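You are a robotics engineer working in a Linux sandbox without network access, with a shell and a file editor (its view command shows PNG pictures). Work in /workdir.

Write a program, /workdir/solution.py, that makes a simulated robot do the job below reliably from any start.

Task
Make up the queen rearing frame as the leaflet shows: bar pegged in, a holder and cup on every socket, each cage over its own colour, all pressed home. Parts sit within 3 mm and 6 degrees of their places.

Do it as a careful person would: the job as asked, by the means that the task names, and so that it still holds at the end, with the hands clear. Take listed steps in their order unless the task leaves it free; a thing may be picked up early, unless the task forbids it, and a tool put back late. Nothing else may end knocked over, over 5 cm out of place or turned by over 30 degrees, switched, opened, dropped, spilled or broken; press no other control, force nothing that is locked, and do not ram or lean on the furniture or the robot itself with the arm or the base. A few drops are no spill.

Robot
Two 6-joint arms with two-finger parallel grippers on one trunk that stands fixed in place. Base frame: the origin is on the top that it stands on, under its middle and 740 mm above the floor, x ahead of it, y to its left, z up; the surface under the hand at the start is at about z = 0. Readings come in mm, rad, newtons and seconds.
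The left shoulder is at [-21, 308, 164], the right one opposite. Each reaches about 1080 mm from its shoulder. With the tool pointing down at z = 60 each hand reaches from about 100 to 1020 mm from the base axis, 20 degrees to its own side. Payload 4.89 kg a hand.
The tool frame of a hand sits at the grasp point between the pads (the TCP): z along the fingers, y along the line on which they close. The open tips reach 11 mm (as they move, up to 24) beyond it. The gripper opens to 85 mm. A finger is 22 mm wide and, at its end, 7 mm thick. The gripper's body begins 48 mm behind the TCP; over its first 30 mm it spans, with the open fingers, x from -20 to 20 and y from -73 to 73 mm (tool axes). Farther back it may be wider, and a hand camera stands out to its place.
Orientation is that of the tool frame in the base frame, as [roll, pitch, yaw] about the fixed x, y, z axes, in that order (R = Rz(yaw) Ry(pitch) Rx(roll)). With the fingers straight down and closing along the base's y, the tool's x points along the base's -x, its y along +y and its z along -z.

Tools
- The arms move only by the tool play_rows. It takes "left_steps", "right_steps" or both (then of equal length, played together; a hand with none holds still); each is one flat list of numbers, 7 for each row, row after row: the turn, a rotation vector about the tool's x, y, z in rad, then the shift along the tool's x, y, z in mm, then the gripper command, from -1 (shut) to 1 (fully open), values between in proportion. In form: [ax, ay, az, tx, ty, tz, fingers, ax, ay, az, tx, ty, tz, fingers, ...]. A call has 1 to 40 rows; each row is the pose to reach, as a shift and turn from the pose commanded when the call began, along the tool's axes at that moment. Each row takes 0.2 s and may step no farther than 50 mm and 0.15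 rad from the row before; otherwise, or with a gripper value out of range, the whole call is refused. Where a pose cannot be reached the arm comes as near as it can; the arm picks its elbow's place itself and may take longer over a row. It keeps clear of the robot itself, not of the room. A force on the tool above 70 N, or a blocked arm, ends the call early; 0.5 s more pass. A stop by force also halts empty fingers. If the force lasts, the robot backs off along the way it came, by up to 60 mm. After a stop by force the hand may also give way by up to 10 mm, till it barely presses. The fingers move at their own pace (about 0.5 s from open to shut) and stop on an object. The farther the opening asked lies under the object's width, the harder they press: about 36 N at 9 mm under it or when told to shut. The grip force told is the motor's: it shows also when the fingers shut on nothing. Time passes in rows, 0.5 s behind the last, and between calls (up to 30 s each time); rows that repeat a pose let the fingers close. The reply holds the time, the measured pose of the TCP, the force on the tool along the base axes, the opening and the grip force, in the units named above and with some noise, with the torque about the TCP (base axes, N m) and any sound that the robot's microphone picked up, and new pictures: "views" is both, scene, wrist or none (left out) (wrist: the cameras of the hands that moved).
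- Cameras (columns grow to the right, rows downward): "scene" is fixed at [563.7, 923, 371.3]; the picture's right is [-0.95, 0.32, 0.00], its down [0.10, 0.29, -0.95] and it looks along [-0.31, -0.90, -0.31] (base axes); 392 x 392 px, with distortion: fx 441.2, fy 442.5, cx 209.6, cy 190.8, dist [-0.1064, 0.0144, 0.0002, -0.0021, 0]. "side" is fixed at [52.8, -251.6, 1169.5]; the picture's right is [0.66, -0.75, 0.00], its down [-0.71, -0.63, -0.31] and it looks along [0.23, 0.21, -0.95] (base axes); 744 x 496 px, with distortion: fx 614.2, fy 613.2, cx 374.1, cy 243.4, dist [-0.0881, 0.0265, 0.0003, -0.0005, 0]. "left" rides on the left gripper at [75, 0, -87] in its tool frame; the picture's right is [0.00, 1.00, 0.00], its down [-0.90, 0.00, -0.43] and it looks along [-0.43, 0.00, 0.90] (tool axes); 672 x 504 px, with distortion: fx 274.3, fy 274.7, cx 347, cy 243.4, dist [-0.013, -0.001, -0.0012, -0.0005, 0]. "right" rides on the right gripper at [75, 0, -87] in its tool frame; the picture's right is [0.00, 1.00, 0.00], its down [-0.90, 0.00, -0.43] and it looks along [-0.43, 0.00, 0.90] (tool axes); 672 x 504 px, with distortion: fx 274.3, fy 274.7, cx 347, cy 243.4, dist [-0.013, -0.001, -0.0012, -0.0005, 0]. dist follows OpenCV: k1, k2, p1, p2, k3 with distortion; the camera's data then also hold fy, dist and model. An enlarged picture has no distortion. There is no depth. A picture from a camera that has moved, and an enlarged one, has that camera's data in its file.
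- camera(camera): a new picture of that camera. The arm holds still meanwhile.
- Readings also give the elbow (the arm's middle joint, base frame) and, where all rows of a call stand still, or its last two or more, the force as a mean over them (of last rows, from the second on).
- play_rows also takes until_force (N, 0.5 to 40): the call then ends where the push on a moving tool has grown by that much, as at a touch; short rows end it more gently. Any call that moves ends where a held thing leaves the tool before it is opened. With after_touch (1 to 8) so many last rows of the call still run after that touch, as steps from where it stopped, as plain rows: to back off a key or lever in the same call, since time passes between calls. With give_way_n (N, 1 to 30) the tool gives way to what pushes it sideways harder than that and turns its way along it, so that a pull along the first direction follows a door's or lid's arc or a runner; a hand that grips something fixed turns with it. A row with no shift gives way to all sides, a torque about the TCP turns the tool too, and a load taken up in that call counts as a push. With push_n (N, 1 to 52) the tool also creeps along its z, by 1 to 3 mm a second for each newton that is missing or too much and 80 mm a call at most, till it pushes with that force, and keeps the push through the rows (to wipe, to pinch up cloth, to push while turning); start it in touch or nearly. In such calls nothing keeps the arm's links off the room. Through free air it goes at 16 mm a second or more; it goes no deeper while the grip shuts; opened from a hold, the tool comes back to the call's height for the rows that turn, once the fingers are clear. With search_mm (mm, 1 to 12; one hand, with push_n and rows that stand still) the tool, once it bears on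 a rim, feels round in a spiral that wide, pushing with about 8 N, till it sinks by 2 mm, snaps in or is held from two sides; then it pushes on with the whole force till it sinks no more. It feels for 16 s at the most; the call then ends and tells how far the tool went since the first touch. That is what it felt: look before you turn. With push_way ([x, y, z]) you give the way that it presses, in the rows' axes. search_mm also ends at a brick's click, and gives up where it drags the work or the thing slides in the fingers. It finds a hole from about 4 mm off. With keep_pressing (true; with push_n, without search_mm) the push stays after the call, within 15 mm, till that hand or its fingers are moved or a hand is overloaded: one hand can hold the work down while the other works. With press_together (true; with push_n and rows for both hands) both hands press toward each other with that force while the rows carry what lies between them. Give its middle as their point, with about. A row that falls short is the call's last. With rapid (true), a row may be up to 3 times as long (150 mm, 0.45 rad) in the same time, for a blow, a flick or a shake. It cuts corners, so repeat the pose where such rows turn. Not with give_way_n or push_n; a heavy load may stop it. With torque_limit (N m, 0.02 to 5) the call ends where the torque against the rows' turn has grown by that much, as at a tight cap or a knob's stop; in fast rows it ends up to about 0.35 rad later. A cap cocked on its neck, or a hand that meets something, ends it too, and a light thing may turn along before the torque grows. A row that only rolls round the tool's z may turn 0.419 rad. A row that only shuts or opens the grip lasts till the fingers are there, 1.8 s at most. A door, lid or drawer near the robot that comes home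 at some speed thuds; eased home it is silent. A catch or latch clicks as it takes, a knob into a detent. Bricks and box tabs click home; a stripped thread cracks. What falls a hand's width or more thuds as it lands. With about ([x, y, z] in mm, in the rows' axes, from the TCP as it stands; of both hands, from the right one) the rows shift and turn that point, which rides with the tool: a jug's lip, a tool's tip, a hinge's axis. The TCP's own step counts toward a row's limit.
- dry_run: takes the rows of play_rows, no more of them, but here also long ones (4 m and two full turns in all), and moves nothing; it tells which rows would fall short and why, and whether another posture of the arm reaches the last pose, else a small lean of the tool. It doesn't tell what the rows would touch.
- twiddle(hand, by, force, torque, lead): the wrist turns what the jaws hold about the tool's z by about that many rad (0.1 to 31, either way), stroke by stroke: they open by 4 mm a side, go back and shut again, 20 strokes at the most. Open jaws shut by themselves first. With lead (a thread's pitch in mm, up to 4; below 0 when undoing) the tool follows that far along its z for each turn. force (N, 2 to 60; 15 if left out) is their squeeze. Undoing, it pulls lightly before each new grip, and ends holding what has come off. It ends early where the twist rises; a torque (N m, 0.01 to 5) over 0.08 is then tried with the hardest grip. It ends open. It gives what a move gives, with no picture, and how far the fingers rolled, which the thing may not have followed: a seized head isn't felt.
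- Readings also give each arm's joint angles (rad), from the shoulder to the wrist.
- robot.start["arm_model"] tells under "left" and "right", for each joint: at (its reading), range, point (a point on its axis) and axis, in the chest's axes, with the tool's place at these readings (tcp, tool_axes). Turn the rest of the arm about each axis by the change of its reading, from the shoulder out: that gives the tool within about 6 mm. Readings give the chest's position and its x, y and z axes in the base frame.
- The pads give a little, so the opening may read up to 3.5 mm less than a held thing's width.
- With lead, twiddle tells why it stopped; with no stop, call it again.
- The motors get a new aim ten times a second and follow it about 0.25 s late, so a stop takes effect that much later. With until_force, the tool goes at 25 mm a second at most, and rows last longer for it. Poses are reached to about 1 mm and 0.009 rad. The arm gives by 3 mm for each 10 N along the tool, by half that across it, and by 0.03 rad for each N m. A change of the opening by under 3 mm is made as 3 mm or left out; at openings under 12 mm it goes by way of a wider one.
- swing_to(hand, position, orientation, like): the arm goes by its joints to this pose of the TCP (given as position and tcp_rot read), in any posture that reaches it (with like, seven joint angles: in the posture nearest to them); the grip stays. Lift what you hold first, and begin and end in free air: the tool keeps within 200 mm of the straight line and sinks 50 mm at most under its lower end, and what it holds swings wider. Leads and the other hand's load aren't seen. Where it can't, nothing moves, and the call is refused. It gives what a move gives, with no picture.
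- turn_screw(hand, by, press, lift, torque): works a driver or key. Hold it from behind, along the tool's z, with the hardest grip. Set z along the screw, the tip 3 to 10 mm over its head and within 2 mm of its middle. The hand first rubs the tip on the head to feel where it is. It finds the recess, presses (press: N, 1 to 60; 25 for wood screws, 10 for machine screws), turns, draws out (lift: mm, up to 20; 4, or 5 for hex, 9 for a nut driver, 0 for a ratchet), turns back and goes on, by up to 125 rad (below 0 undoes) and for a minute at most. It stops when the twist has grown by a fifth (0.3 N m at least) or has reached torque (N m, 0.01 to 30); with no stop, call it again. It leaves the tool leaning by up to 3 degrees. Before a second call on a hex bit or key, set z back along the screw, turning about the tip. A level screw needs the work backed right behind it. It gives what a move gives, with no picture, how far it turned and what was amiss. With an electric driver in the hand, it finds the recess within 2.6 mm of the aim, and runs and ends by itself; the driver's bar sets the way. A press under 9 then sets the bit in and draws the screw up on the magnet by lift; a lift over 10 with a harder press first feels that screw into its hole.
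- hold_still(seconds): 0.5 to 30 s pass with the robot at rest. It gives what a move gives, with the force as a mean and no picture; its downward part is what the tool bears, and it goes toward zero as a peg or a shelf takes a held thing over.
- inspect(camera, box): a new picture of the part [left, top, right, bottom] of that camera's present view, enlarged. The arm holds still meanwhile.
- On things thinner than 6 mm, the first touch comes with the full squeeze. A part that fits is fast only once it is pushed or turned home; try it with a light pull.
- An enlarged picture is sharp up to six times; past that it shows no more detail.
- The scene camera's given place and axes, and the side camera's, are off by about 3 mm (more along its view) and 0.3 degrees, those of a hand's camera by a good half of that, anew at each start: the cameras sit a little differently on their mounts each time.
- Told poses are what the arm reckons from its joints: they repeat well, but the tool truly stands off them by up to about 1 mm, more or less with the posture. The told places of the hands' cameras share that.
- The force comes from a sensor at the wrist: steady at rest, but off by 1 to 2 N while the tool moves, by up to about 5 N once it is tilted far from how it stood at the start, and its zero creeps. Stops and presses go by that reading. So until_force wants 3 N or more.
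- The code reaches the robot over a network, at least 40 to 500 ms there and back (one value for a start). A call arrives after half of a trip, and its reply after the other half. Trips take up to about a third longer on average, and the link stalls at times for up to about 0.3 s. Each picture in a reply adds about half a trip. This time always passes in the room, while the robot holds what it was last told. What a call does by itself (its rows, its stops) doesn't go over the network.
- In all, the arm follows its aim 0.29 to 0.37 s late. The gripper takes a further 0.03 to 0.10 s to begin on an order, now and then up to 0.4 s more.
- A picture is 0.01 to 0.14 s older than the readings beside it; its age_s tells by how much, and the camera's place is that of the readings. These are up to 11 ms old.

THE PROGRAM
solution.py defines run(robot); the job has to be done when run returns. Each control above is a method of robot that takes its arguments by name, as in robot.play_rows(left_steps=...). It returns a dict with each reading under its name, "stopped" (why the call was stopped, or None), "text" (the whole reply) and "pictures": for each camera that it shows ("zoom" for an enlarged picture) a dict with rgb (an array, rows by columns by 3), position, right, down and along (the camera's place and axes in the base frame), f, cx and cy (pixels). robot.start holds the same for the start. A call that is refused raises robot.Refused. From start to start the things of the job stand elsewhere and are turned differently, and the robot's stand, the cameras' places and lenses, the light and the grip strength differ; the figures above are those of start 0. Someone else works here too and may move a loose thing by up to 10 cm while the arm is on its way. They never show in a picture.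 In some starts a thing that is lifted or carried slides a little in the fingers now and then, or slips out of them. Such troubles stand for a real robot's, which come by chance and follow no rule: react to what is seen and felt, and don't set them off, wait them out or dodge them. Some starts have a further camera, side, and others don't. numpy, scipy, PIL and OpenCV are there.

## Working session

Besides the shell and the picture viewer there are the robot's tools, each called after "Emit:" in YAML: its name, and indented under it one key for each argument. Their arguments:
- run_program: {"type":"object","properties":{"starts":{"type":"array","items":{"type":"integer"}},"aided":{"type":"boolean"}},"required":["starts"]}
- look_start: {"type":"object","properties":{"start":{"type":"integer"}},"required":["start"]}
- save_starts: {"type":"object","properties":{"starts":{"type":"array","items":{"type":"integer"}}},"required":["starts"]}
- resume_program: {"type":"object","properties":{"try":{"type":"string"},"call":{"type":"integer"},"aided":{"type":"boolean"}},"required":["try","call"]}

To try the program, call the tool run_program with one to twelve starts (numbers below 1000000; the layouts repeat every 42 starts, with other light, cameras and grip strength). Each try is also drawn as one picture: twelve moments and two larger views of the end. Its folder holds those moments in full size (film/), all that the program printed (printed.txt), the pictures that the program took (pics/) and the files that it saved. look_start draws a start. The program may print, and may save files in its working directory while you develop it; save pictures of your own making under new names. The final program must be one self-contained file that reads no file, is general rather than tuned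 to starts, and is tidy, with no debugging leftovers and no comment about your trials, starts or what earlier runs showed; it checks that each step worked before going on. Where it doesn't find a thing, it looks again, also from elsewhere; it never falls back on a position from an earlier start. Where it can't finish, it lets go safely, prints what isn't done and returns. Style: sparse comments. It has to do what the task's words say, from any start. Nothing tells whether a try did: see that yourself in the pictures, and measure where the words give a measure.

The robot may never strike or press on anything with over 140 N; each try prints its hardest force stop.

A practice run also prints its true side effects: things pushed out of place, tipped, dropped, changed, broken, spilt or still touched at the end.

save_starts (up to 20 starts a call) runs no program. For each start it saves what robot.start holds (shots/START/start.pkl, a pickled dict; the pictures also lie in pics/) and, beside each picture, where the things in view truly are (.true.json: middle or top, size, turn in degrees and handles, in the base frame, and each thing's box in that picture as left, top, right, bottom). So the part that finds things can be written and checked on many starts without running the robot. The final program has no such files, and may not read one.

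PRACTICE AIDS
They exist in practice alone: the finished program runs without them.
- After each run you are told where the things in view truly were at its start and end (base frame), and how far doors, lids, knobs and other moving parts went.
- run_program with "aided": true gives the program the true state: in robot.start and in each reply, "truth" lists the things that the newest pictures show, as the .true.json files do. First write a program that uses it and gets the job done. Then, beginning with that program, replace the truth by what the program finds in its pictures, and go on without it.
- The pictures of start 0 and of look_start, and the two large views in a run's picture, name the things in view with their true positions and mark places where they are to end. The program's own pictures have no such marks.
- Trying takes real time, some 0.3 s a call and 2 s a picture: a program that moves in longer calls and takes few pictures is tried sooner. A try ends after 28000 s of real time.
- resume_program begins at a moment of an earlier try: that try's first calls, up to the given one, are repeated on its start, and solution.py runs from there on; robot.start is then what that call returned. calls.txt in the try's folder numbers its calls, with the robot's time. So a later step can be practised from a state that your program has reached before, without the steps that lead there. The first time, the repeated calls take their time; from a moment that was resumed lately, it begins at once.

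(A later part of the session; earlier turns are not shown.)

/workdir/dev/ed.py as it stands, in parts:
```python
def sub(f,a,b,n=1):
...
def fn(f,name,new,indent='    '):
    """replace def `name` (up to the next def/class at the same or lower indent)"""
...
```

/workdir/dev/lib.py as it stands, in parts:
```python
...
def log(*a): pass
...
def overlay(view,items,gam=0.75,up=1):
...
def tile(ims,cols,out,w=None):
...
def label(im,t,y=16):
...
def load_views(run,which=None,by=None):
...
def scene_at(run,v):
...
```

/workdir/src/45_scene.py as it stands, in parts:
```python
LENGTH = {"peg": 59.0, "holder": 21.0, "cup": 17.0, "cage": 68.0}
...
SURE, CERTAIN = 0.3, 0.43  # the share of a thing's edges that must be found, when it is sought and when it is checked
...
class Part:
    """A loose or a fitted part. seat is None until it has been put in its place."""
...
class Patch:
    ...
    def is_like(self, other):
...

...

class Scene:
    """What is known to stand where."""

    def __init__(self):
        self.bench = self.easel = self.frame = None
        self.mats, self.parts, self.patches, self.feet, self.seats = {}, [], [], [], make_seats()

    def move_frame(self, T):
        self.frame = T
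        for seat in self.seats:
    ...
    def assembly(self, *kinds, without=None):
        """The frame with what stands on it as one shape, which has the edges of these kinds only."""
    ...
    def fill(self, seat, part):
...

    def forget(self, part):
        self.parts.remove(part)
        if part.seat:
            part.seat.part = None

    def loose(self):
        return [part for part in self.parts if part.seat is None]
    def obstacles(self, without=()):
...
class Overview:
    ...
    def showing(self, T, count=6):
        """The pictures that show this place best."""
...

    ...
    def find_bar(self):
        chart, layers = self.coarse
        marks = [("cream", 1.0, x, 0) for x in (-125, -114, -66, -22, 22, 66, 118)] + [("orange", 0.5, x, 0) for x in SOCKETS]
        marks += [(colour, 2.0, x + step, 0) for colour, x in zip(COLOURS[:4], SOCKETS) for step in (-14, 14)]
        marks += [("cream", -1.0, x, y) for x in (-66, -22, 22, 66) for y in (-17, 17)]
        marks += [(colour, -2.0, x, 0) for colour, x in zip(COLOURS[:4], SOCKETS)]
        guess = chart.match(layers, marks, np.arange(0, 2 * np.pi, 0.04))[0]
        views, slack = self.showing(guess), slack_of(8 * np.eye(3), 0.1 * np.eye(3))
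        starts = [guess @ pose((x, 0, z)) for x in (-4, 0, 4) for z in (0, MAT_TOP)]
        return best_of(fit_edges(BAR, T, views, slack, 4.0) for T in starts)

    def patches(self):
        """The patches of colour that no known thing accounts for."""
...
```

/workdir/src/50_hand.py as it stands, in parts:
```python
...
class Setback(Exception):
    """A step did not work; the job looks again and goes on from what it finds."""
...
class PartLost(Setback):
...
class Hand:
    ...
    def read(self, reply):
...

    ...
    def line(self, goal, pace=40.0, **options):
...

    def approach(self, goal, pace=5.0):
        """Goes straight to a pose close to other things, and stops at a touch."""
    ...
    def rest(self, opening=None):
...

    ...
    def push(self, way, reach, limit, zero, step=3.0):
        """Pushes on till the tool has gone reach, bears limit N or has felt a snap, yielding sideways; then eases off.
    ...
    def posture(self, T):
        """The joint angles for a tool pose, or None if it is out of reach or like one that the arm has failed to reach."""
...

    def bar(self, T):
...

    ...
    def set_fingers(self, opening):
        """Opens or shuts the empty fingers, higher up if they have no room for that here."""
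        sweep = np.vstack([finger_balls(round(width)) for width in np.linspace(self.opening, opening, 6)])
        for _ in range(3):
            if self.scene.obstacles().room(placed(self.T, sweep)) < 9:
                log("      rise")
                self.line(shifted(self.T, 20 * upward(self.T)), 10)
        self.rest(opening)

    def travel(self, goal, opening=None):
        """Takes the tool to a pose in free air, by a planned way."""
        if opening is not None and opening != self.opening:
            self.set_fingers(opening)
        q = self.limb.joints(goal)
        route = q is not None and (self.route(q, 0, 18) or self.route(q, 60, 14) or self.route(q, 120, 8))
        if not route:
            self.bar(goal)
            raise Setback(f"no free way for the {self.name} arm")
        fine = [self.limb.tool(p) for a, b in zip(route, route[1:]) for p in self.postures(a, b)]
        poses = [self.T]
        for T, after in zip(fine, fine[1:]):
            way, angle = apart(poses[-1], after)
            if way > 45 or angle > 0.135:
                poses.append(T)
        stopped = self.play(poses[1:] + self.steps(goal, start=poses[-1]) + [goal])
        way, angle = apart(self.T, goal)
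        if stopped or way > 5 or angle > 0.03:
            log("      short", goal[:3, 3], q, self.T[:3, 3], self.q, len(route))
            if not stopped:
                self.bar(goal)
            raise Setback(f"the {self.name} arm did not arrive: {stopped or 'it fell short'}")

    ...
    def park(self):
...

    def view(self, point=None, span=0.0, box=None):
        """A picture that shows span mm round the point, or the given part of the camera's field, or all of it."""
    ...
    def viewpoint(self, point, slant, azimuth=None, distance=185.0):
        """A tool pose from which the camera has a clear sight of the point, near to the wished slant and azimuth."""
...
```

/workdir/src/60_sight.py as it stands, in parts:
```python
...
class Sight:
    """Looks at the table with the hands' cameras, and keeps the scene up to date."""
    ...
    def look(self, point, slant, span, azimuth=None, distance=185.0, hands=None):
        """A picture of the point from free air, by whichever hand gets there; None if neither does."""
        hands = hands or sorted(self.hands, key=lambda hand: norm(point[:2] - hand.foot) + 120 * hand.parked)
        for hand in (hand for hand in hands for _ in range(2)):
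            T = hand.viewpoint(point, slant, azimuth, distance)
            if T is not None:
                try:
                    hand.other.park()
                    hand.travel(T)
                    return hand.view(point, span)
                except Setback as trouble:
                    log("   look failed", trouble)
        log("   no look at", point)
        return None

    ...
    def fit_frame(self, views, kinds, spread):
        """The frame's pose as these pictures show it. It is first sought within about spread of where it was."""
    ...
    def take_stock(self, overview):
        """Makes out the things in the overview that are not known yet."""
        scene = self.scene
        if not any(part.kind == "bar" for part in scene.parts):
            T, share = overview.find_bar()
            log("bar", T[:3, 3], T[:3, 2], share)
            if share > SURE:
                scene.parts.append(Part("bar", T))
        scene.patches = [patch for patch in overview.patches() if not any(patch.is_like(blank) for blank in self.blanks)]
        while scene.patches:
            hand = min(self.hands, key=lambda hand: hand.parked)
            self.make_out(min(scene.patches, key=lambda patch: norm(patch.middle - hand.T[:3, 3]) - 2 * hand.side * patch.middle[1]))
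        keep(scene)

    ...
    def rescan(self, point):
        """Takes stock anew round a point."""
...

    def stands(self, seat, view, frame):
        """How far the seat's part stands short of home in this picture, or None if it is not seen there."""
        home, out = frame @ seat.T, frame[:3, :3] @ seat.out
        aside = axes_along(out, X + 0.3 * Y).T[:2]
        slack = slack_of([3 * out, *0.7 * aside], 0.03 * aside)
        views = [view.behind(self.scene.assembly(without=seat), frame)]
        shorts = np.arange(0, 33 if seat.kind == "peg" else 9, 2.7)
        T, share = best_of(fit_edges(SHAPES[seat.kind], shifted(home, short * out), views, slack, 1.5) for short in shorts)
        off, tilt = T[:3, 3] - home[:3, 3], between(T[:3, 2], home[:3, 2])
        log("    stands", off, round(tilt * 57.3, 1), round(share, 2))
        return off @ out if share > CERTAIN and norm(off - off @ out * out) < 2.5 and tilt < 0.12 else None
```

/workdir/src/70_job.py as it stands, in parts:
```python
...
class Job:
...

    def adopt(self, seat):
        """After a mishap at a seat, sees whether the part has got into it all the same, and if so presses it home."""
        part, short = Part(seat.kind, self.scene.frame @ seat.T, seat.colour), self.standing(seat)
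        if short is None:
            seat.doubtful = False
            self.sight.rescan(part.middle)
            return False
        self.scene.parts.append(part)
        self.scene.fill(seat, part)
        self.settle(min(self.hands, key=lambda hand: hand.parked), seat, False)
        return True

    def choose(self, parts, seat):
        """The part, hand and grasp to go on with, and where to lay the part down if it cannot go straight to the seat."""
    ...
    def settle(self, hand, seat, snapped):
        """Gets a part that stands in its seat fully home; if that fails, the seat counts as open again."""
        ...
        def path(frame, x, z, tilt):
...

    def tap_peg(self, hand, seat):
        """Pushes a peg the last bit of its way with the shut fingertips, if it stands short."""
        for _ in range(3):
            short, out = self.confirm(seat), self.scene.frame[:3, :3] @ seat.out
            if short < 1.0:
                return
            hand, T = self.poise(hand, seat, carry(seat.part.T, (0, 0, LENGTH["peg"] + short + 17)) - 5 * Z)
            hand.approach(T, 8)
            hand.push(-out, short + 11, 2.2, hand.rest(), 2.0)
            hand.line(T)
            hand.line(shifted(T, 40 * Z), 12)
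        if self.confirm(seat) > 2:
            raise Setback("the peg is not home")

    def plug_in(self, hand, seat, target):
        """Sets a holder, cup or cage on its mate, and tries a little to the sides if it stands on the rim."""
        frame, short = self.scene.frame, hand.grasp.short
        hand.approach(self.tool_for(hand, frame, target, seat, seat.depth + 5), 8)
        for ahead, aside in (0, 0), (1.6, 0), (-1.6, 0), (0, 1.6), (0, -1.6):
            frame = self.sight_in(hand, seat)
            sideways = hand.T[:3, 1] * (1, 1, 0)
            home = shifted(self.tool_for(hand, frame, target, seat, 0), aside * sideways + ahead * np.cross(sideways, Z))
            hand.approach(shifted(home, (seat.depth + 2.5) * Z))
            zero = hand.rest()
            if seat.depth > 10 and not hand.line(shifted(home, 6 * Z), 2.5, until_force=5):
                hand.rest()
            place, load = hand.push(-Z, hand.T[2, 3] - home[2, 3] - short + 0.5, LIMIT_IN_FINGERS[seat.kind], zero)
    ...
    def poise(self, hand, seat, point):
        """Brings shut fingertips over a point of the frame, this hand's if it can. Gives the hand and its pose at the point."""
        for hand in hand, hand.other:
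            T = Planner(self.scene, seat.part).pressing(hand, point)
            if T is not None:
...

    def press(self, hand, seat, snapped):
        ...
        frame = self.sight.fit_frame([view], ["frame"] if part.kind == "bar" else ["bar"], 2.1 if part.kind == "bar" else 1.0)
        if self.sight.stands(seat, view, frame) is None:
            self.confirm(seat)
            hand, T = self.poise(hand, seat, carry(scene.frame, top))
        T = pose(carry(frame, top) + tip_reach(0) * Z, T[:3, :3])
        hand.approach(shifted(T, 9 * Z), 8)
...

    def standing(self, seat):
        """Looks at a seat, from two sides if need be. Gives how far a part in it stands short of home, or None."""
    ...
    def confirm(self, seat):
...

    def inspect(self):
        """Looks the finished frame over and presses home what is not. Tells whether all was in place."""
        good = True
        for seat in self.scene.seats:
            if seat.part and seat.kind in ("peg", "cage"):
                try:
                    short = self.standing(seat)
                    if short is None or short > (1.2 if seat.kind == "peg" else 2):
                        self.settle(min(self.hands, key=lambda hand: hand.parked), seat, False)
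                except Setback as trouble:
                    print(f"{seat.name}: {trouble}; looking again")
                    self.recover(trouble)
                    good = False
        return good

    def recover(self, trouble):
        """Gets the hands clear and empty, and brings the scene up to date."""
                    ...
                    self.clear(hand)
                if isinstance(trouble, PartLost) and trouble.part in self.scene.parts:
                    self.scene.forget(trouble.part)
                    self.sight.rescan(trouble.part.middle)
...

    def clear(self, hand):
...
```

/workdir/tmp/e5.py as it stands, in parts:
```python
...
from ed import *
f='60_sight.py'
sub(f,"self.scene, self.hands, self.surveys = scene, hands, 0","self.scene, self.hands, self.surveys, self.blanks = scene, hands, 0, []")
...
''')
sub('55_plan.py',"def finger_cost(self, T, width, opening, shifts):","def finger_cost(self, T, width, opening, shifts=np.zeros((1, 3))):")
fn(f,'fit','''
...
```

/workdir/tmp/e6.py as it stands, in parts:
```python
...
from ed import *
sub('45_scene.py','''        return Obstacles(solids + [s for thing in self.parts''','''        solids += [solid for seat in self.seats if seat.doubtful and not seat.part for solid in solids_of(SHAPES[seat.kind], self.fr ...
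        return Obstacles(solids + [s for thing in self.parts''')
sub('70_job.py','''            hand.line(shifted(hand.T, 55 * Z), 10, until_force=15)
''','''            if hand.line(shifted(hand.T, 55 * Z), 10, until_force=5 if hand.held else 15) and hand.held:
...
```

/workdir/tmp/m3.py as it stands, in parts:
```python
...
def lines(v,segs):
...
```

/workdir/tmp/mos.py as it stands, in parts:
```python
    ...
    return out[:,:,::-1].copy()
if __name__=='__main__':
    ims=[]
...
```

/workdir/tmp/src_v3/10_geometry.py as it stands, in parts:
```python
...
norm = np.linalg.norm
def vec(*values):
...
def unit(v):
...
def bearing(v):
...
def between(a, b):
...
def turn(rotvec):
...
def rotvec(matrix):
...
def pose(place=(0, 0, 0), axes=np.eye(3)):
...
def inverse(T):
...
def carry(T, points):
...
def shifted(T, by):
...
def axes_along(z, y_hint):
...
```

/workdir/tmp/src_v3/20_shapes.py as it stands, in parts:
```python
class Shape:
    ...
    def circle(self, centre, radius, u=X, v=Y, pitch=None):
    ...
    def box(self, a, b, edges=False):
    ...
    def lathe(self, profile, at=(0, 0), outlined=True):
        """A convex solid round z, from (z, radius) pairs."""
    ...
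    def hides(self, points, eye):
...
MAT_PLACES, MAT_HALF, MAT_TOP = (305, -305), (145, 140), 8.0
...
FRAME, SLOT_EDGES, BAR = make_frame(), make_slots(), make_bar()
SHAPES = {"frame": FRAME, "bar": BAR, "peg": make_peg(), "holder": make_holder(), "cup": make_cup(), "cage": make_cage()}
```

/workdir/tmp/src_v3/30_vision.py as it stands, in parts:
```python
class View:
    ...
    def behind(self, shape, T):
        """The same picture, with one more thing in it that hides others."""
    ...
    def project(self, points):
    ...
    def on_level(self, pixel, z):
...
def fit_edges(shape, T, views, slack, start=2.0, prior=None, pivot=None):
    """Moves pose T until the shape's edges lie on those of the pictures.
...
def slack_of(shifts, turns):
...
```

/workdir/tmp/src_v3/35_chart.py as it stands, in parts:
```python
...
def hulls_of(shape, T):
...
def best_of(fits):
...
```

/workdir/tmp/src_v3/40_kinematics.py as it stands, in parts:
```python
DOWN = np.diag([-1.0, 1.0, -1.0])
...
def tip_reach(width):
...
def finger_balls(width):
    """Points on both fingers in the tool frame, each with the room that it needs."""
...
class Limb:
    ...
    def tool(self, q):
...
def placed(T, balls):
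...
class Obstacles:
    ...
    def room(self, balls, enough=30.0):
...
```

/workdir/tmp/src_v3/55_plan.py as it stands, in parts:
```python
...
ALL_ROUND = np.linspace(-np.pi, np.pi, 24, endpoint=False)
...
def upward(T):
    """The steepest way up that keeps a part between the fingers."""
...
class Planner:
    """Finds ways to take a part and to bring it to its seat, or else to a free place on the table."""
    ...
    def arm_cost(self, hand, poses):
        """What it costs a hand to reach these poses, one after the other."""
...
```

View /workdir/tmp/a.png

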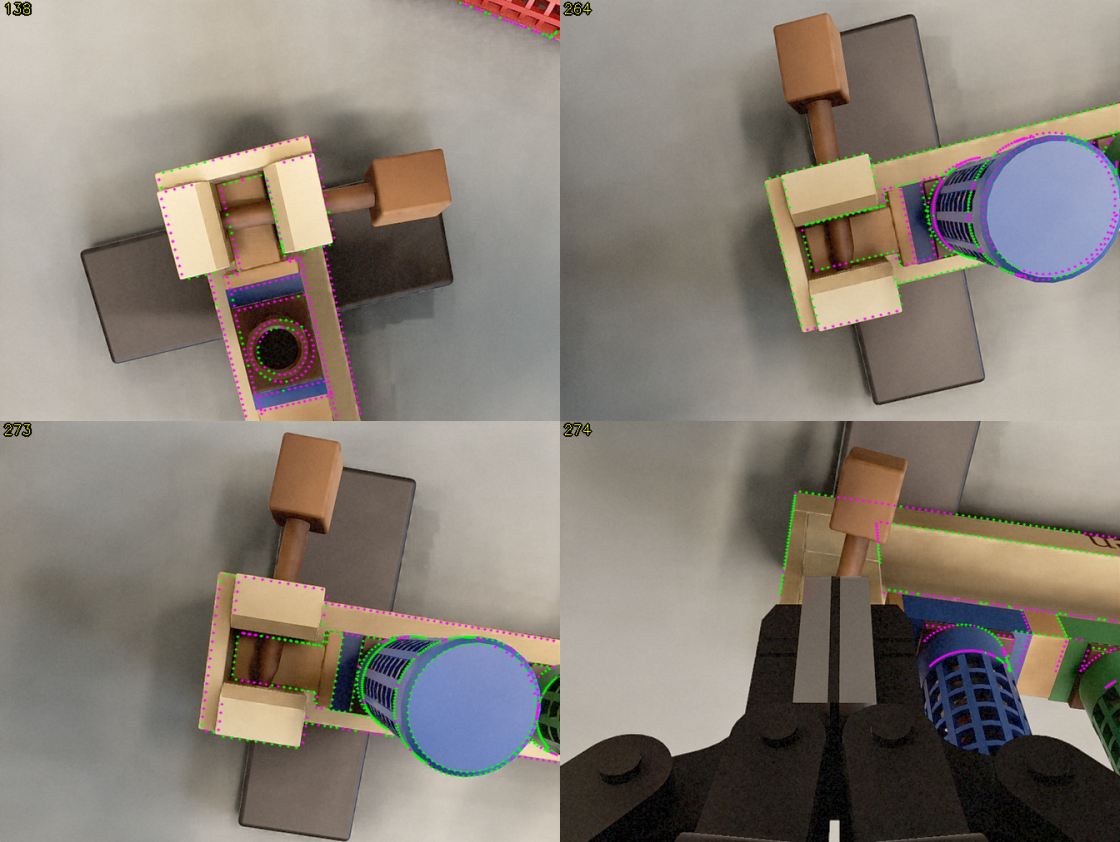

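```bash
cd /workdir && python3 - <<'E'
import sys; sys.path.insert(0,'dev')
from ed import *
fn('60_sight.py','stands','''
    def stands(self, seat, view, frame):
        """How far the seat's part stands short of home in this picture, or None if it is not seen there."""
        home, out, is_peg = frame @ seat.T, frame[:3, :3] @ seat.out, seat.kind == "peg"
        aside = axes_along(out, X + 0.3 * Y).T[:2]
        slack = slack_of([3 * out, *0.7 * aside], [*0.03 * aside] + [0.1 * out] * is_peg)
        views = [view.behind(self.scene.assembly(without=seat), frame)]
        fit = lambda short, roll: fit_edges(SHAPES[seat.kind], shifted(home @ pose(axes=turn(roll * Z)), short * out), views, slack, 1.5)
        T, share = best_of(fit(short, 0) for short in (0, 2.5, 5, 8))
        if is_peg and share < 0.55:
            T, share = best_of([(T, share)] + [fit(short, roll) for short in range(0, 34, 3) for roll in np.arange(-2, 3) * np.pi / 10])
        off, tilt = T[:3, 3] - home[:3, 3], between(T[:3, 2], home[:3, 2])
        log("    stands", off, round(tilt * 57.3, 1), round(share, 2), "roll", round(rotvec(inverse(home) @ T)[2] * 57.3, 1))
        return off @ out if share > CERTAIN and norm(off - off @ out * out) < 2.5 and tilt < 0.12 else None
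''')
sub('60_sight.py','''        for hand in (hand for hand in hands for _ in range(2)):
            T = hand.viewpoint(point, slant, azimuth, distance)
''','''        for hand in (hand for hand in hands for _ in range(2) if not hand.held):
            hand.set_fingers(85)
            T = hand.viewpoint(point, slant, azimuth, distance)
''')
sub('50_hand.py','''        sweep = np.vstack([finger_balls(round(width))''','''        if opening == self.opening:
            return
        sweep = np.vstack([finger_balls(round(width))''')
sub('50_hand.py','''        if opening is not None and opening != self.opening:
''','''        if opening is not None:
''')
E
cat > tmp/t39.py <<'E'
import sys; sys.path.insert(0,'/workdir/dev')
from lib import *
import lib,time
L=[]; lib.log=lambda *a: L.append(a)
for run in sorted(glob.glob('runs/030*')):
    log_=pickle.load(open(run+'/views.pkl','rb')); lines=open(run+'/log.txt').read().split('\n')
    for i,l in enumerate(lines):
        if ' look call' in l and i+2<len(lines) and 'stands' in lines[i+2]:
            n=int(l.split('view')[1].split()[0]); m=log_[n]
            v=load_views(run,[n])
            if not v: continue
            v=v[0]; sc=scene_at(run,v); c=carry(inverse(sc.frame),v.on_level(v.size/2,66))
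            if abs(c[0])<108: continue
            k=1 if c[0]<0 else 2; S=Sight(sc,[]); L.clear()
            try: r=S.stands(sc.seats[k],v,S.fit_frame([v],['frame'],2.1))
            except Setback: continue
            print(run[9:],n,k,r and round(r,1),*L[-1][2:],'| was',lines[i+2].split()[-1])
E
python3 tmp/t39.py | cut -c1-60 | paste - -
```

```text
start12 86 1 0.2 0.6 0.74 roll 0.5 | was 0.74	start12 156 2 None 3.5 0.43 roll 37.7 | was 0.17
start12 157 2 None 0.4 0.24 roll 19.7 | was 0.21	start12 168 2 0.2 1.0 0.52 roll 2.3 | was 0.43
start12 285 1 3.0 0.4 0.46 roll -7.4 | was 0.49	start12 286 1 3.0 0.6 0.51 roll 1.0 | was 0.50
start12 287 1 1.4 1.6 0.55 roll 0.8 | was 0.54	start12 288 2 1.5 0.5 0.61 roll 0.3 | was 0.61
start14 92 1 1.8 0.4 0.57 roll -1.7 | was 0.63	start14 93 1 1.7 0.3 0.64 roll -1.4 | was 0.64
start14 94 1 -0.1 0.7 0.63 roll -1.3 | was 0.62	start14 109 2 0.2 0.9 0.78 roll -0.3 | was 0.78
start14 216 1 0.5 0.2 0.63 roll -1.6 | was 0.65	start14 217 2 0.0 0.3 0.67 roll 6.1 | was 0.57
start20 92 1 0.1 0.4 0.81 roll 1.0 | was 0.80	start20 101 2 1.4 0.6 0.76 roll 1.3 | was 0.76
start20 209 1 0.3 0.8 0.69 roll 2.0 | was 0.71	start20 210 2 0.7 0.6 0.56 roll -0.4 | was 0.56
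start3 106 1 8.9 1.9 0.6 roll 0.8 | was 0.50	start3 107 1 0.0 1.4 0.54 roll -13.9 | was 0.56
start3 167 2 16.2 3.2 0.62 roll 1.7 | was 0.35	start3 168 2 16.1 3.0 0.58 roll 2.5 | was 0.36
start3 295 1 0.7 0.2 0.65 roll -6.5 | was 0.58	start3 296 2 None 1.2 0.41 roll 35.6 | was 0.38
start33 84 1 0.2 0.7 0.85 roll -0.2 | was 0.85	start33 127 2 1.4 1.1 0.6 roll 0.4 | was 0.60
start33 278 1 0.5 0.4 0.69 roll 1.4 | was 0.69	start33 279 2 0.5 0.6 0.65 roll 6.3 | was 0.58
start40 92 1 0.5 0.5 0.68 roll 2.4 | was 0.70	start40 101 2 0.1 0.7 0.51 roll 1.5 | was 0.43
start40 102 2 1.6 1.1 0.53 roll 1.5 | was 0.45	start40 281 1 0.7 0.3 0.59 roll 1.6 | was 0.64
start40 282 1 2.5 0.8 0.61 roll -2.8 | was 0.65	start40 319 1 5.0 0.8 0.67 roll -0.7 | was 0.67
start40 320 1 5.0 0.9 0.65 roll -0.9 | was 0.64	start40 321 1 0.2 1.0 0.64 roll -2.8 | was 0.68
start40 322 1 0.3 1.2 0.62 roll -2.5 | was 0.69	start40 323 2 0.5 0.6 0.53 roll 7.6 | was 0.53
start6 142 1 0.2 0.8 0.86 roll 0.1 | was 0.86	start6 151 2 0.2 0.9 0.82 roll 0.1 | was 0.82
start6 306 1 0.6 1.0 0.65 roll -1.9 | was 0.74	start6 307 2 0.3 1.0 0.68 roll -1.4 | was 0.68
start8 92 1 0.3 0.9 0.75 roll 0.2 | was 0.75	start8 134 2 12.5 2.3 0.64 roll 1.2 | was 0.39
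start8 135 2 12.5 2.3 0.64 roll 1.3 | was 0.40	start8 136 2 12.9 1.9 0.63 roll -0.3 | was 0.39
start8 137 2 12.9 1.9 0.65 roll -0.4 | was 0.40	start8 138 2 None 2.6 0.41 roll -19.4 | was 0.31
start8 263 1 0.6 0.3 0.56 roll -1.7 | was 0.61	start8 264 2 None 3.2 0.45 roll -18.4 | was 0.25
start8 265 2 None 0.5 0.28 roll 0.2 | was 0.28	start8 266 2 None 1.4 0.35 roll -1.8 | was 0.25
start8 267 2 18.6 1.5 0.45 roll -1.3 | was 0.27	start8 273 2 None 1.4 0.37 roll -1.6 | was 0.26
start8 274 2 None 0.4 0.39 roll -1.4 | was 0.28	start8 363 1 0.5 0.5 0.58 roll -2.0 | was 0.64
```

```bash
cd /workdir && cat > tmp/t40.py <<'E'
import sys; sys.path.insert(0,'/workdir/dev')
from lib import *
import lib
ims=[]; got=[]
_b=lib.best_of
def bo(x):
    r=_b(x); got.append(r); return r
lib.best_of=bo
for run,n,k in (('8',273,2),('8',138,2),('40',281,1),('3',296,2),('12',285,1),('40',101,2)):
    run='runs/030_start'+run; v=load_views(run,[n])[0]; sc=scene_at(run,v); S=Sight(sc,[]); F=S.fit_frame([v],['frame'],2.1); r=S.stands(sc.seats[k],v,F); T=got[-1][0]
    im=overlay(v.behind(sc.assembly(),F),[(SHAPES['peg'],T)],0.6)
    px=v.project(np.vstack(hulls_of(SHAPES['peg'],T)))[0]; c=px.mean(0); h=max(np.ptp(px,axis=0).max()*0.62,90)
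    M=np.array([[420/2/h,0,210-c[0]*420/2/h],[0,420/2/h,210-c[1]*420/2/h]])
    ims.append(label(cv2.warpAffine(im,M,(420,420)),run[9:]+' %d %s'%(n,r and round(r,1))))
tile(ims,3,'tmp/a.png')
E
python3 tmp/t40.py
```

```text
(no output)
```

View /workdir/tmp/a.png

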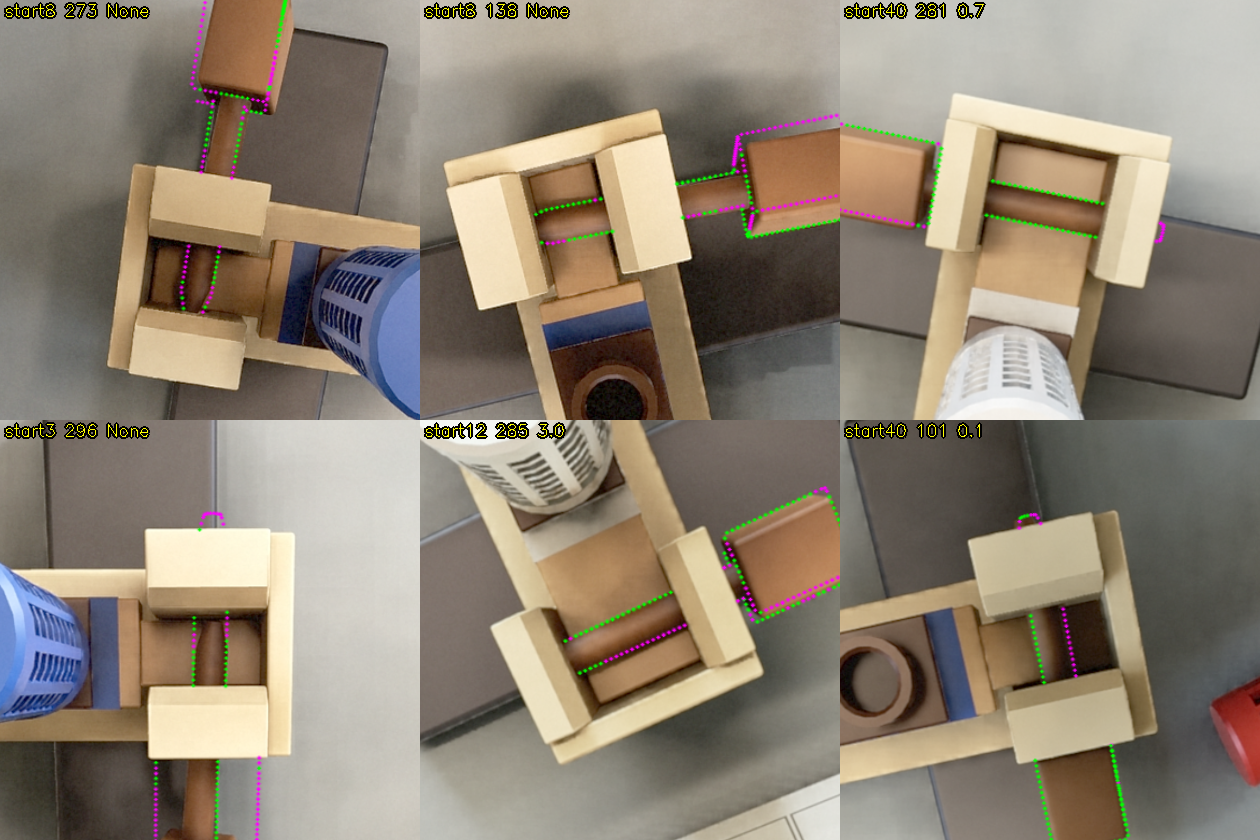

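```bash
cd /workdir && cat > tmp/t41.py <<'E'
import sys; sys.path.insert(0,'/workdir/dev')
from lib import *
import lib
class Peg(Shape):
    def __init__(s,b,crease,sil,h=7,L=59,cross=1):
        super().__init__(1.0); s.box((-h,-h,41),(h,h,L)); s.lathe([(0,1.5),(5,3),(41,3)]); s.circle((0,0,0),1.5)
        half=vec(h,h,(L-41)/2); c=vec(0,0,41+half[2]); P=[];Tn=[];N1=[];N2=[];planes=[]
        for i,j in itertools.permutations(range(3),2):
            k=3-i-j
            for a,d in itertools.product((1,-1),repeat=2):
                n1=a*np.eye(3)[i]; n2=d*np.eye(3)[j]; m=c+n1*half[i]+n2*(half[j]-b); t=np.eye(3)[k]
                planes.append([*unit(n1+n2),unit(n1+n2)@m-0.1])
                for u in np.arange(-half[k]+b+0.4,half[k]-b,sil/(cross if k!=2 else 1)): P.append(m+u*t);Tn.append(t);N1.append(n1);N2.append(n1+n2)
        s.pieces[0]=np.vstack([s.pieces[0],planes]); s.R=[np.array(x) for x in(P,Tn,N1,N2)]; s.crease=crease
    def edges(s,eye):
        p,t=super().edges(eye); P,Tn,N1,N2=s.R; a,b=((eye-P)*N1).sum(1)>0,((eye-P)*N2).sum(1)>0
        k=(a!=b)|(a&b&(np.arange(len(P))%s.crease==0)&(s.crease<50)); P,Tn=P[k],Tn[k]; v=~s.hides(P,eye)
        return np.vstack([p,P[v]]),np.vstack([t,Tn[v]])
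V=[];W=[]
for run in sorted(glob.glob('runs/030*')):
    log_=pickle.load(open(run+'/views.pkl','rb'))
    ns=[i for i,m in enumerate(log_) if m['held'] and m['by']=='aim' and m['f']>300 and m['held'][0]=='peg' and log_[i-1]['by']=='follow']
    for v in load_views(run,ns):
        sc=scene_at(run,v); V.append(v.behind(sc.assembly(),sc.frame))
for r,ns in (('12',[86,168,285,288]),('14',[92,109,216,217]),('20',[101,209,210]),('40',[101,281,319,323]),('33',[84,127,279]),('8',[92,134,263])):
    run='runs/030_start'+r
    for v in load_views(run,ns):
        sc=scene_at(run,v); k=1 if carry(inverse(sc.frame),v.on_level(v.size/2,66))[0]<0 else 2; S=Sight(sc,[]); W.append((S,sc.seats[k],v,S.fit_frame([v],['frame'],2.1)))
L=[]; lib.log=lambda *a: L.append(a)
def score(S):
    out=[]
    for v in V:
        T=v.tool@v.meta['held'][1]; across=v.tool[:3,1]; down=-upward(v.tool)
        out.append(fit_edges(S,T,[v],slack_of([down,0.5*np.cross(across,down),0.3*across],[0.03*across]),1.5,pivot=vec(0,0,52))[1])
    SHAPES['peg']=S; o=[];sh=[]
    for s,seat,v,F in W: r=s.stands(seat,v,F); o.append(L[-1][3]); sh.append(-9 if r is None else round(r,1))
    print('  hand',round(np.mean(out),3),round(min(out),2),'stands',round(np.mean(o),3),min(o),'\n   ',*sh,flush=True)
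if __name__=='__main__':
    score(SHAPES['peg'])
    for p in ((0.5,99,1),(0.8,99,1),(1.1,99,1),(1.4,99,1),(0.8,3,1),(1.1,3,1)): print(p); score(Peg(*p))
E
python3 tmp/t41.py
```

```text
  hand 0.618 0.38 stands 0.635 0.46 
    0.2 0.2 3.0 1.5 1.8 0.2 0.5 0.0 1.4 0.3 0.7 0.1 0.7 5.0 0.5 0.2 1.4 0.5 0.3 12.5 0.6
(0.5, 99, 1)
  hand 0.715 0.42 stands 0.687 0.44 
    0.3 0.2 3.1 0.4 0.1 0.3 0.6 0.1 1.4 0.3 1.6 0.2 1.8 5.0 0.6 0.3 0.2 0.5 0.4 12.6 0.7
(0.8, 99, 1)
  hand 0.704 0.41 stands 0.68 0.45 
    0.3 0.3 3.2 0.5 0.1 0.3 0.6 2.0 1.5 0.4 1.6 0.2 1.8 5.1 0.7 0.3 0.3 0.5 0.4 12.6 0.7
(1.1, 99, 1)
  hand 0.666 0.42 stands 0.682 0.46 
    0.3 0.3 3.2 0.5 0.2 0.4 0.7 1.9 1.5 0.4 1.6 0.3 1.8 5.1 0.7 0.3 0.3 0.6 0.5 12.7 0.7
(1.4, 99, 1)
  hand 0.666 0.44 stands 0.687 0.47 
    0.4 0.3 3.2 0.5 0.3 0.4 0.8 1.9 1.5 0.4 1.6 0.3 1.7 5.1 0.7 0.3 0.4 0.6 0.5 12.8 0.8
(0.8, 3, 1)
  hand 0.645 0.41 stands 0.639 0.43 
    0.3 0.3 3.1 0.5 0.0 0.3 1.8 0.0 2.1 0.4 1.6 -9 2.5 5.1 0.7 0.3 0.2 0.6 0.4 12.8 0.5
(1.1, 3, 1)
  hand 0.585 0.37 stands 0.612 0.46 
    0.3 0.3 3.1 0.4 0.2 0.4 0.7 0.5 2.4 0.4 2.6 0.3 2.4 5.0 0.7 0.3 0.3 0.6 0.4 12.6 0.6
```

```bash
cd /workdir && python3 - <<'E'
import sys; sys.path.insert(0,'dev')
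from ed import *
fn('60_sight.py','stands','''
    def stands(self, seat, view, frame):
        """How far the seat's part stands short of home in this picture, or None if it is not seen there."""
        home, out = frame @ seat.T, frame[:3, :3] @ seat.out
        aside = axes_along(out, X + 0.3 * Y).T[:2]
        slack = slack_of([3 * out, *0.7 * aside], 0.03 * aside)
        views = [view.behind(self.scene.assembly(without=seat), frame)]
        T, share = best_of(fit_edges(SHAPES[seat.kind], shifted(home, d * out), views, slack, 1.5) for d in (0, 2.5, 5, 8))
        off, tilt = T[:3, 3] - home[:3, 3], between(T[:3, 2], home[:3, 2])
        log("    stands", off, round(tilt * 57.3, 1), round(share, 2))
        return off @ out if share > CERTAIN and norm(off - off @ out * out) < 2.5 and tilt < 0.12 else None
''')
fn('70_job.py','tap_peg','''
    def tap_peg(self, hand, seat):
        """Pushes a peg home with the shut fingertips, which also tells how far in it is."""
        scene, short = self.scene, self.standing(seat)
        out, tips = scene.frame[:3, :3] @ seat.out, finger_balls(0)[finger_balls(0)[:, 2] > tip_reach(0) - 12]
        head = lambda: carry(seat.part.T, (0, 0, LENGTH["peg"]))
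        gap = lambda T: ((placed(T, tips)[:, :3] - head()) @ out).min()
        hand, T = self.poise(hand, seat, head() + (18 + (30 if short is None else short)) * out - 5 * Z, bearing(out))
        hand.approach(T, 8)
        zero = hand.rest()
        try:
            for limit in (2.2, 2.8, 4):
                place, load = hand.push(-out, gap(hand.T) + 3, limit, zero, 2.5)
                self.sight.fit_frame([hand.view(head(), 170), hand.view()], ["frame"], 1.5)
                short = gap(pose(place, T[:3, :3]))
                log("    TAP", short, load, hand.T[:3, 0] @ out)
                if short < 1.3:
                    break
        finally:
            hand.line(shifted(hand.T, 6 * out), 6)
            hand.line(shifted(hand.T, 40 * Z), 12)
        if short < -2 and load < 1.5:
            raise PartLost(seat.part, "is not in its place")
        if short > 2:
            raise Setback("the peg is not home")
''')
fn('70_job.py','poise','''
    def poise(self, hand, seat, point, yaw=None):
        """Brings shut fingertips over a point of the frame, this hand's if it can. Gives the hand and its pose at the point."""
        for hand in hand, hand.other:
            T = Planner(self.scene, seat.part).pressing(hand, point, yaw)
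            if T is not None:
                hand.other.park()
                hand.travel(shifted(T, 40 * Z), 0)
                return hand, T
        raise Setback("there is no room to press")
''')
fn('55_plan.py','pressing','''
    def pressing(self, hand, top, yaw):
        """A tool pose with the shut fingertips on this point and, where a yaw is given, their narrow side facing that way."""
        tools = [(pose(top + tip_reach(0) * Z, turn((by + (yaw or 0)) * Z) @ DOWN), 0 if yaw is None else 20 * abs(np.sin(by))) for by in ALL_ROUND]
        tools = [(T, cost + norm(q - hand.q)) for T, cost in tools if (q := hand.posture(T)) is not None]
        for T, _ in sorted(tools, key=lambda tool: tool[1]):
            if self.obstacles.room(placed(T, finger_balls(0))) > 2 and self.arm_cost(hand, [T, shifted(T, 40 * Z)]) < 1:
                return T
        return None
''')
fn('70_job.py','adopt','''
    def adopt(self, seat):
        """After a mishap at a seat, finds out whether the part has got into it all the same, and if so presses it home."""
        part = Part(seat.kind, self.scene.frame @ seat.T, seat.colour)
        if seat.kind != "peg" and self.standing(seat) is None:
            seat.doubtful = False
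            self.sight.rescan(part.middle)
            return False
        self.scene.parts.append(part)
        self.scene.fill(seat, part)
        self.settle(min(self.hands, key=lambda hand: hand.parked), seat, False)
        return True
''')
sub('70_job.py','''        except Setback:
            seat.doubtful = True
            self.scene.forget(seat.part)''','''        except Setback as trouble:
            seat.doubtful = not isinstance(trouble, PartLost)
            self.scene.forget(seat.part)''')
sub('70_job.py','''                if isinstance(trouble, PartLost) and trouble.part in self.scene.parts:
''','''                if isinstance(trouble, PartLost):
''')
fn('45_scene.py','forget','''
    def forget(self, part):
        self.parts = [other for other in self.parts if other is not part]
        if part.seat:
            part.seat.part = part.seat = None
''')
fn('70_job.py','confirm','')
sub('70_job.py','''        if self.sight.stands(seat, view, frame) is None:
            self.confirm(seat)
''','''        if self.sight.stands(seat, view, frame) is None:
            if self.standing(seat) is None:
                raise PartLost(part, "is not in its place")
''')
fn('70_job.py','inspect','''
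    def inspect(self):
        """Goes over the finished frame and presses home what is not. Tells whether all was in place."""
        good = True
        for seat in reversed(self.scene.seats):
            if seat.part and seat.kind in ("peg", "cage"):
                try:
                    if seat.kind == "peg" or (short := self.standing(seat)) is None or short > 2:
                        self.settle(min(self.hands, key=lambda hand: hand.parked), seat, False)
                except Setback as trouble:
                    print(f"{seat.name}: {trouble}; looking again")
                    self.recover(trouble)
                    good = False
        return good
''')
E
grep -n "confirm\|forget" src/*.py
```

```text
src/45_scene.py:106:    def forget(self, part):
src/60_sight.py:159:                    self.scene.forget(part)
src/70_job.py:135:        self.scene.forget(part)
src/70_job.py:152:            self.scene.forget(seat.part)
src/70_job.py:349:                    self.scene.forget(trouble.part)
src/70_job.py:362:            self.scene.forget(part)
src/70_job.py:365:                self.scene.forget(self.let_go(hand, Z))
```

```bash
cd /workdir && for s in 6 40; do grep -n " bar \[\|direct\|staging\|SETBACK\|follow" runs/030_start$s/log.txt | head -8; done; grep -h SETBACK runs/030*/log.txt | cut -c6- | sort | uniq -c | sort -rn; grep -h "   short" runs/030*/log.txt | cut -c1-200
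```

```text
22: 123 bar [466.6 434.    2.4] [-0.1  0.   1. ] 0.66
105: 303     direct inf
106: 303     staging inf
107: 303 SETBACK the bar lies where the fingers cannot take it
110: 312 bar [463.8 434.8   7.1] [0. 0. 1.] 0.78
127: 345     direct 2.56
128: 345    pick bar [464.2 434.8  18.1] [0. 0. 1.] left tool [-0. -0. -1.] hold [-0. -0. -1.] [-2.5  0.  26.8] open 9.00 short 0
129: 351         view 88 follow call 177
22: 121 bar [466.4 434.3   2.6] [-0.1  0.   1. ] 0.62
92: 266     direct inf
93: 266     staging inf
94: 266 SETBACK the bar lies where the fingers cannot take it
97: 275 bar [463.9 435.1   7.3] [ 0. -0.  1.] 0.73
105: 292     direct 2.59
106: 292    pick bar [464.4 435.1  18.2] [ 0. -0.  1.] left tool [-0.  0. -1.] hold [-0.  0. -1.] [-2.5  0.  26.8] open 9.00 short 0
107: 302         view 76 follow call 150
      4 SETBACK the frame is not where it was
      3 SETBACK the cup is not where it was
      3 SETBACK no such part is to be seen
      2 SETBACK the white cage is not in the fingers
      2 SETBACK the cup is not in the fingers
      2 SETBACK the bar lies where the fingers cannot take it
      1 SETBACK the white cage does not go in
      1 SETBACK the right hand met something
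      1 SETBACK the right arm did not arrive: it fell short
      1 SETBACK the red cage is not in its place
      1 SETBACK the peg is not where it was
      1 SETBACK the peg does not go through its holes
      1 SETBACK the left arm did not arrive: it fell short
      1 SETBACK the holder is not in the fingers
      1 SETBACK the blue cage is not where it was
 158       short [  2.5 585.1 142.8] [-2.5 -0.8  2.5  1.6  1.7 -0.9] [  1.6 584.6 150.5] [-2.5 -0.8  2.5  1.6  1.7 -0.9] 3
1691       short [340. 640. 330.] [-1.1 -0.4  1.9  1.5  1.6 -1.1] [374.6 604.8 321.6] [-0.9 -0.4  1.9  1.6  1.6 -1.2] 2
 139       short [-22.3 551.2 208. ] [-2.8 -0.9  2.4  1.3  1.7 -0.8] [-19.1 557.1 208.7] [-2.8 -0.9  2.4  1.4  1.7 -0.8] 2
 788       short [113.4 501.6 247.7] [-0.9 -1.   2.4  1.2  2.2  1.9] [141.3 483.3 279.9] [-0.7 -0.9  2.3  1.2  2.1  2. ] 3
 138       short [163.5 273.9 142.9] [ 0.3 -0.8  2.5  1.6  1.7 -0.5] [250.6 395.  143.3] [-0.7 -0.7  2.5  1.5  1.5 -2.5] 3
 139       short [145.6 262.  142.9] [ 0.5 -0.8  2.5  1.6  1.7 -0.7] [250.7 395.1 143.3] [-0.7 -0.7  2.5  1.5  1.5 -2.5] 3
 142       short [124.8 285.7 151.5] [ 0.7 -0.7  2.5  1.5  1.9  2.3] [250.7 395.1 143.3] [-0.7 -0.7  2.5  1.5  1.5 -2.5] 3
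 143       short [124.8 285.7 151.5] [ 0.7 -0.7  2.5  1.5  1.9  2.3] [250.7 395.1 143.3] [-0.7 -0.7  2.5  1.5  1.5 -2.5] 3
 172       short [ 85.7 194.   97.9] [ 0.6 -0.8  2.7  1.8  1.4  1. ] [ 45.3 248.8 104.3] [ 1.1 -0.7  2.6  1.7  1.8  1.8] 2
 517       short [116.7 499.4 247.6] [-0.9 -1.   2.4  1.2  2.2  1.9] [140.2 506.1 240.8] [-0.8 -0.9  2.4  1.3  2.2  1.9] 2
 540       short [125.  258.7 142.9] [ 0.6 -0.8  2.6  1.6  1.7 -0.9] [125.9 258.3 153.8] [ 0.6 -0.8  2.5  1.6  1.7 -1. ] 3
1846       short [299.   95.3 202.6] [ 1.1  0.6  1.1  1.1  2.  -0.4] [289.8  68.3 257.6] [1.  0.1 1.7 1.9 1.9 0. ] 3
2191       short [169.6  48.9  85.4] [169.2  49.   95.9] [ 0.9 -0.1  2.4  2.3  1.6  0.7] [-0.8 -1.8  1.6]
 165       short [ -2.1 583.2 142.7] [-2.5 -0.8  2.6  1.6  1.7 -0.9] [ -2.5 583.8 150.6] [-2.5 -0.8  2.5  1.6  1.7 -0.9] 3
 200       short [285.2 396.4  97.7] [-0.6 -0.6  2.6  1.8  1.5  0.2] [214.  432.4 146.8] [-0.6 -0.7  2.5  1.5  1.8  2.4] 2
 638       short [387.9 -40.   85.4] [387.9 -39.9  93.6] [ 0.6  0.2  2.1  2.2  1.6 -1.8] [-0.4  1.5  2.1]
```

```bash
cd /workdir && python3 - <<'E'
import sys; sys.path.insert(0,'dev')
from ed import *
sub('60_sight.py','''            T, share = overview.find_bar()
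            log("bar", T[:3, 3], T[:3, 2], share)
            if share > SURE:
                scene.parts.append(Part("bar", T))
        scene.patches = [patch for patch in overview.patches() if not any(patch.is_like(blank) for blank in self.blanks)]
''','''            T, share = overview.find_bar()
            log("bar", T[:3, 3], T[:3, 2], share)
            if share > SURE:
                scene.parts.append(bar := Part("bar", T))
                views = [view for slant in (0, 0.6) if (view := self.look(bar.middle, slant, 320, bearing(T[:3, 1]), 260))]
                bar.T = fit_bar(T, views or overview.showing(T))[0]
                log("bar", bar.T[:3, 3], bar.T[:3, 2])
        scene.patches = [patch for patch in overview.patches() if not any(patch.is_like(blank) for blank in self.blanks)]
''')
sub('45_scene.py','''        views, slack = self.showing(guess), slack_of(8 * np.eye(3), 0.1 * np.eye(3))
        starts = [guess @ pose((x, 0, z)) for x in (-4, 0, 4) for z in (0, MAT_TOP)]
        return best_of(fit_edges(BAR, T, views, slack, 4.0) for T in starts)
''','''        return fit_bar(guess, self.showing(guess))
''')
sub('45_scene.py','''class Scene:
''','''def fit_bar(guess, views):
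    level = pose(guess[:3, 3] * (1, 1, 0), turn(bearing(guess[:3, 0]) * Z))
    starts = [guess] + [level @ pose((x, 0, z)) for x in (-4, 0, 4) for z in (0, MAT_TOP)]
    return best_of(fit_edges(BAR, T, views, slack_of(8 * np.eye(3), 0.1 * np.eye(3)), 4.0) for T in starts)


class Scene:
''')
E
./build.sh dev
free -m | head -2; nproc
```

```text
               total        used        free      shared  buff/cache   available
Mem:            3984         398        3506          13         327        3586
2
```

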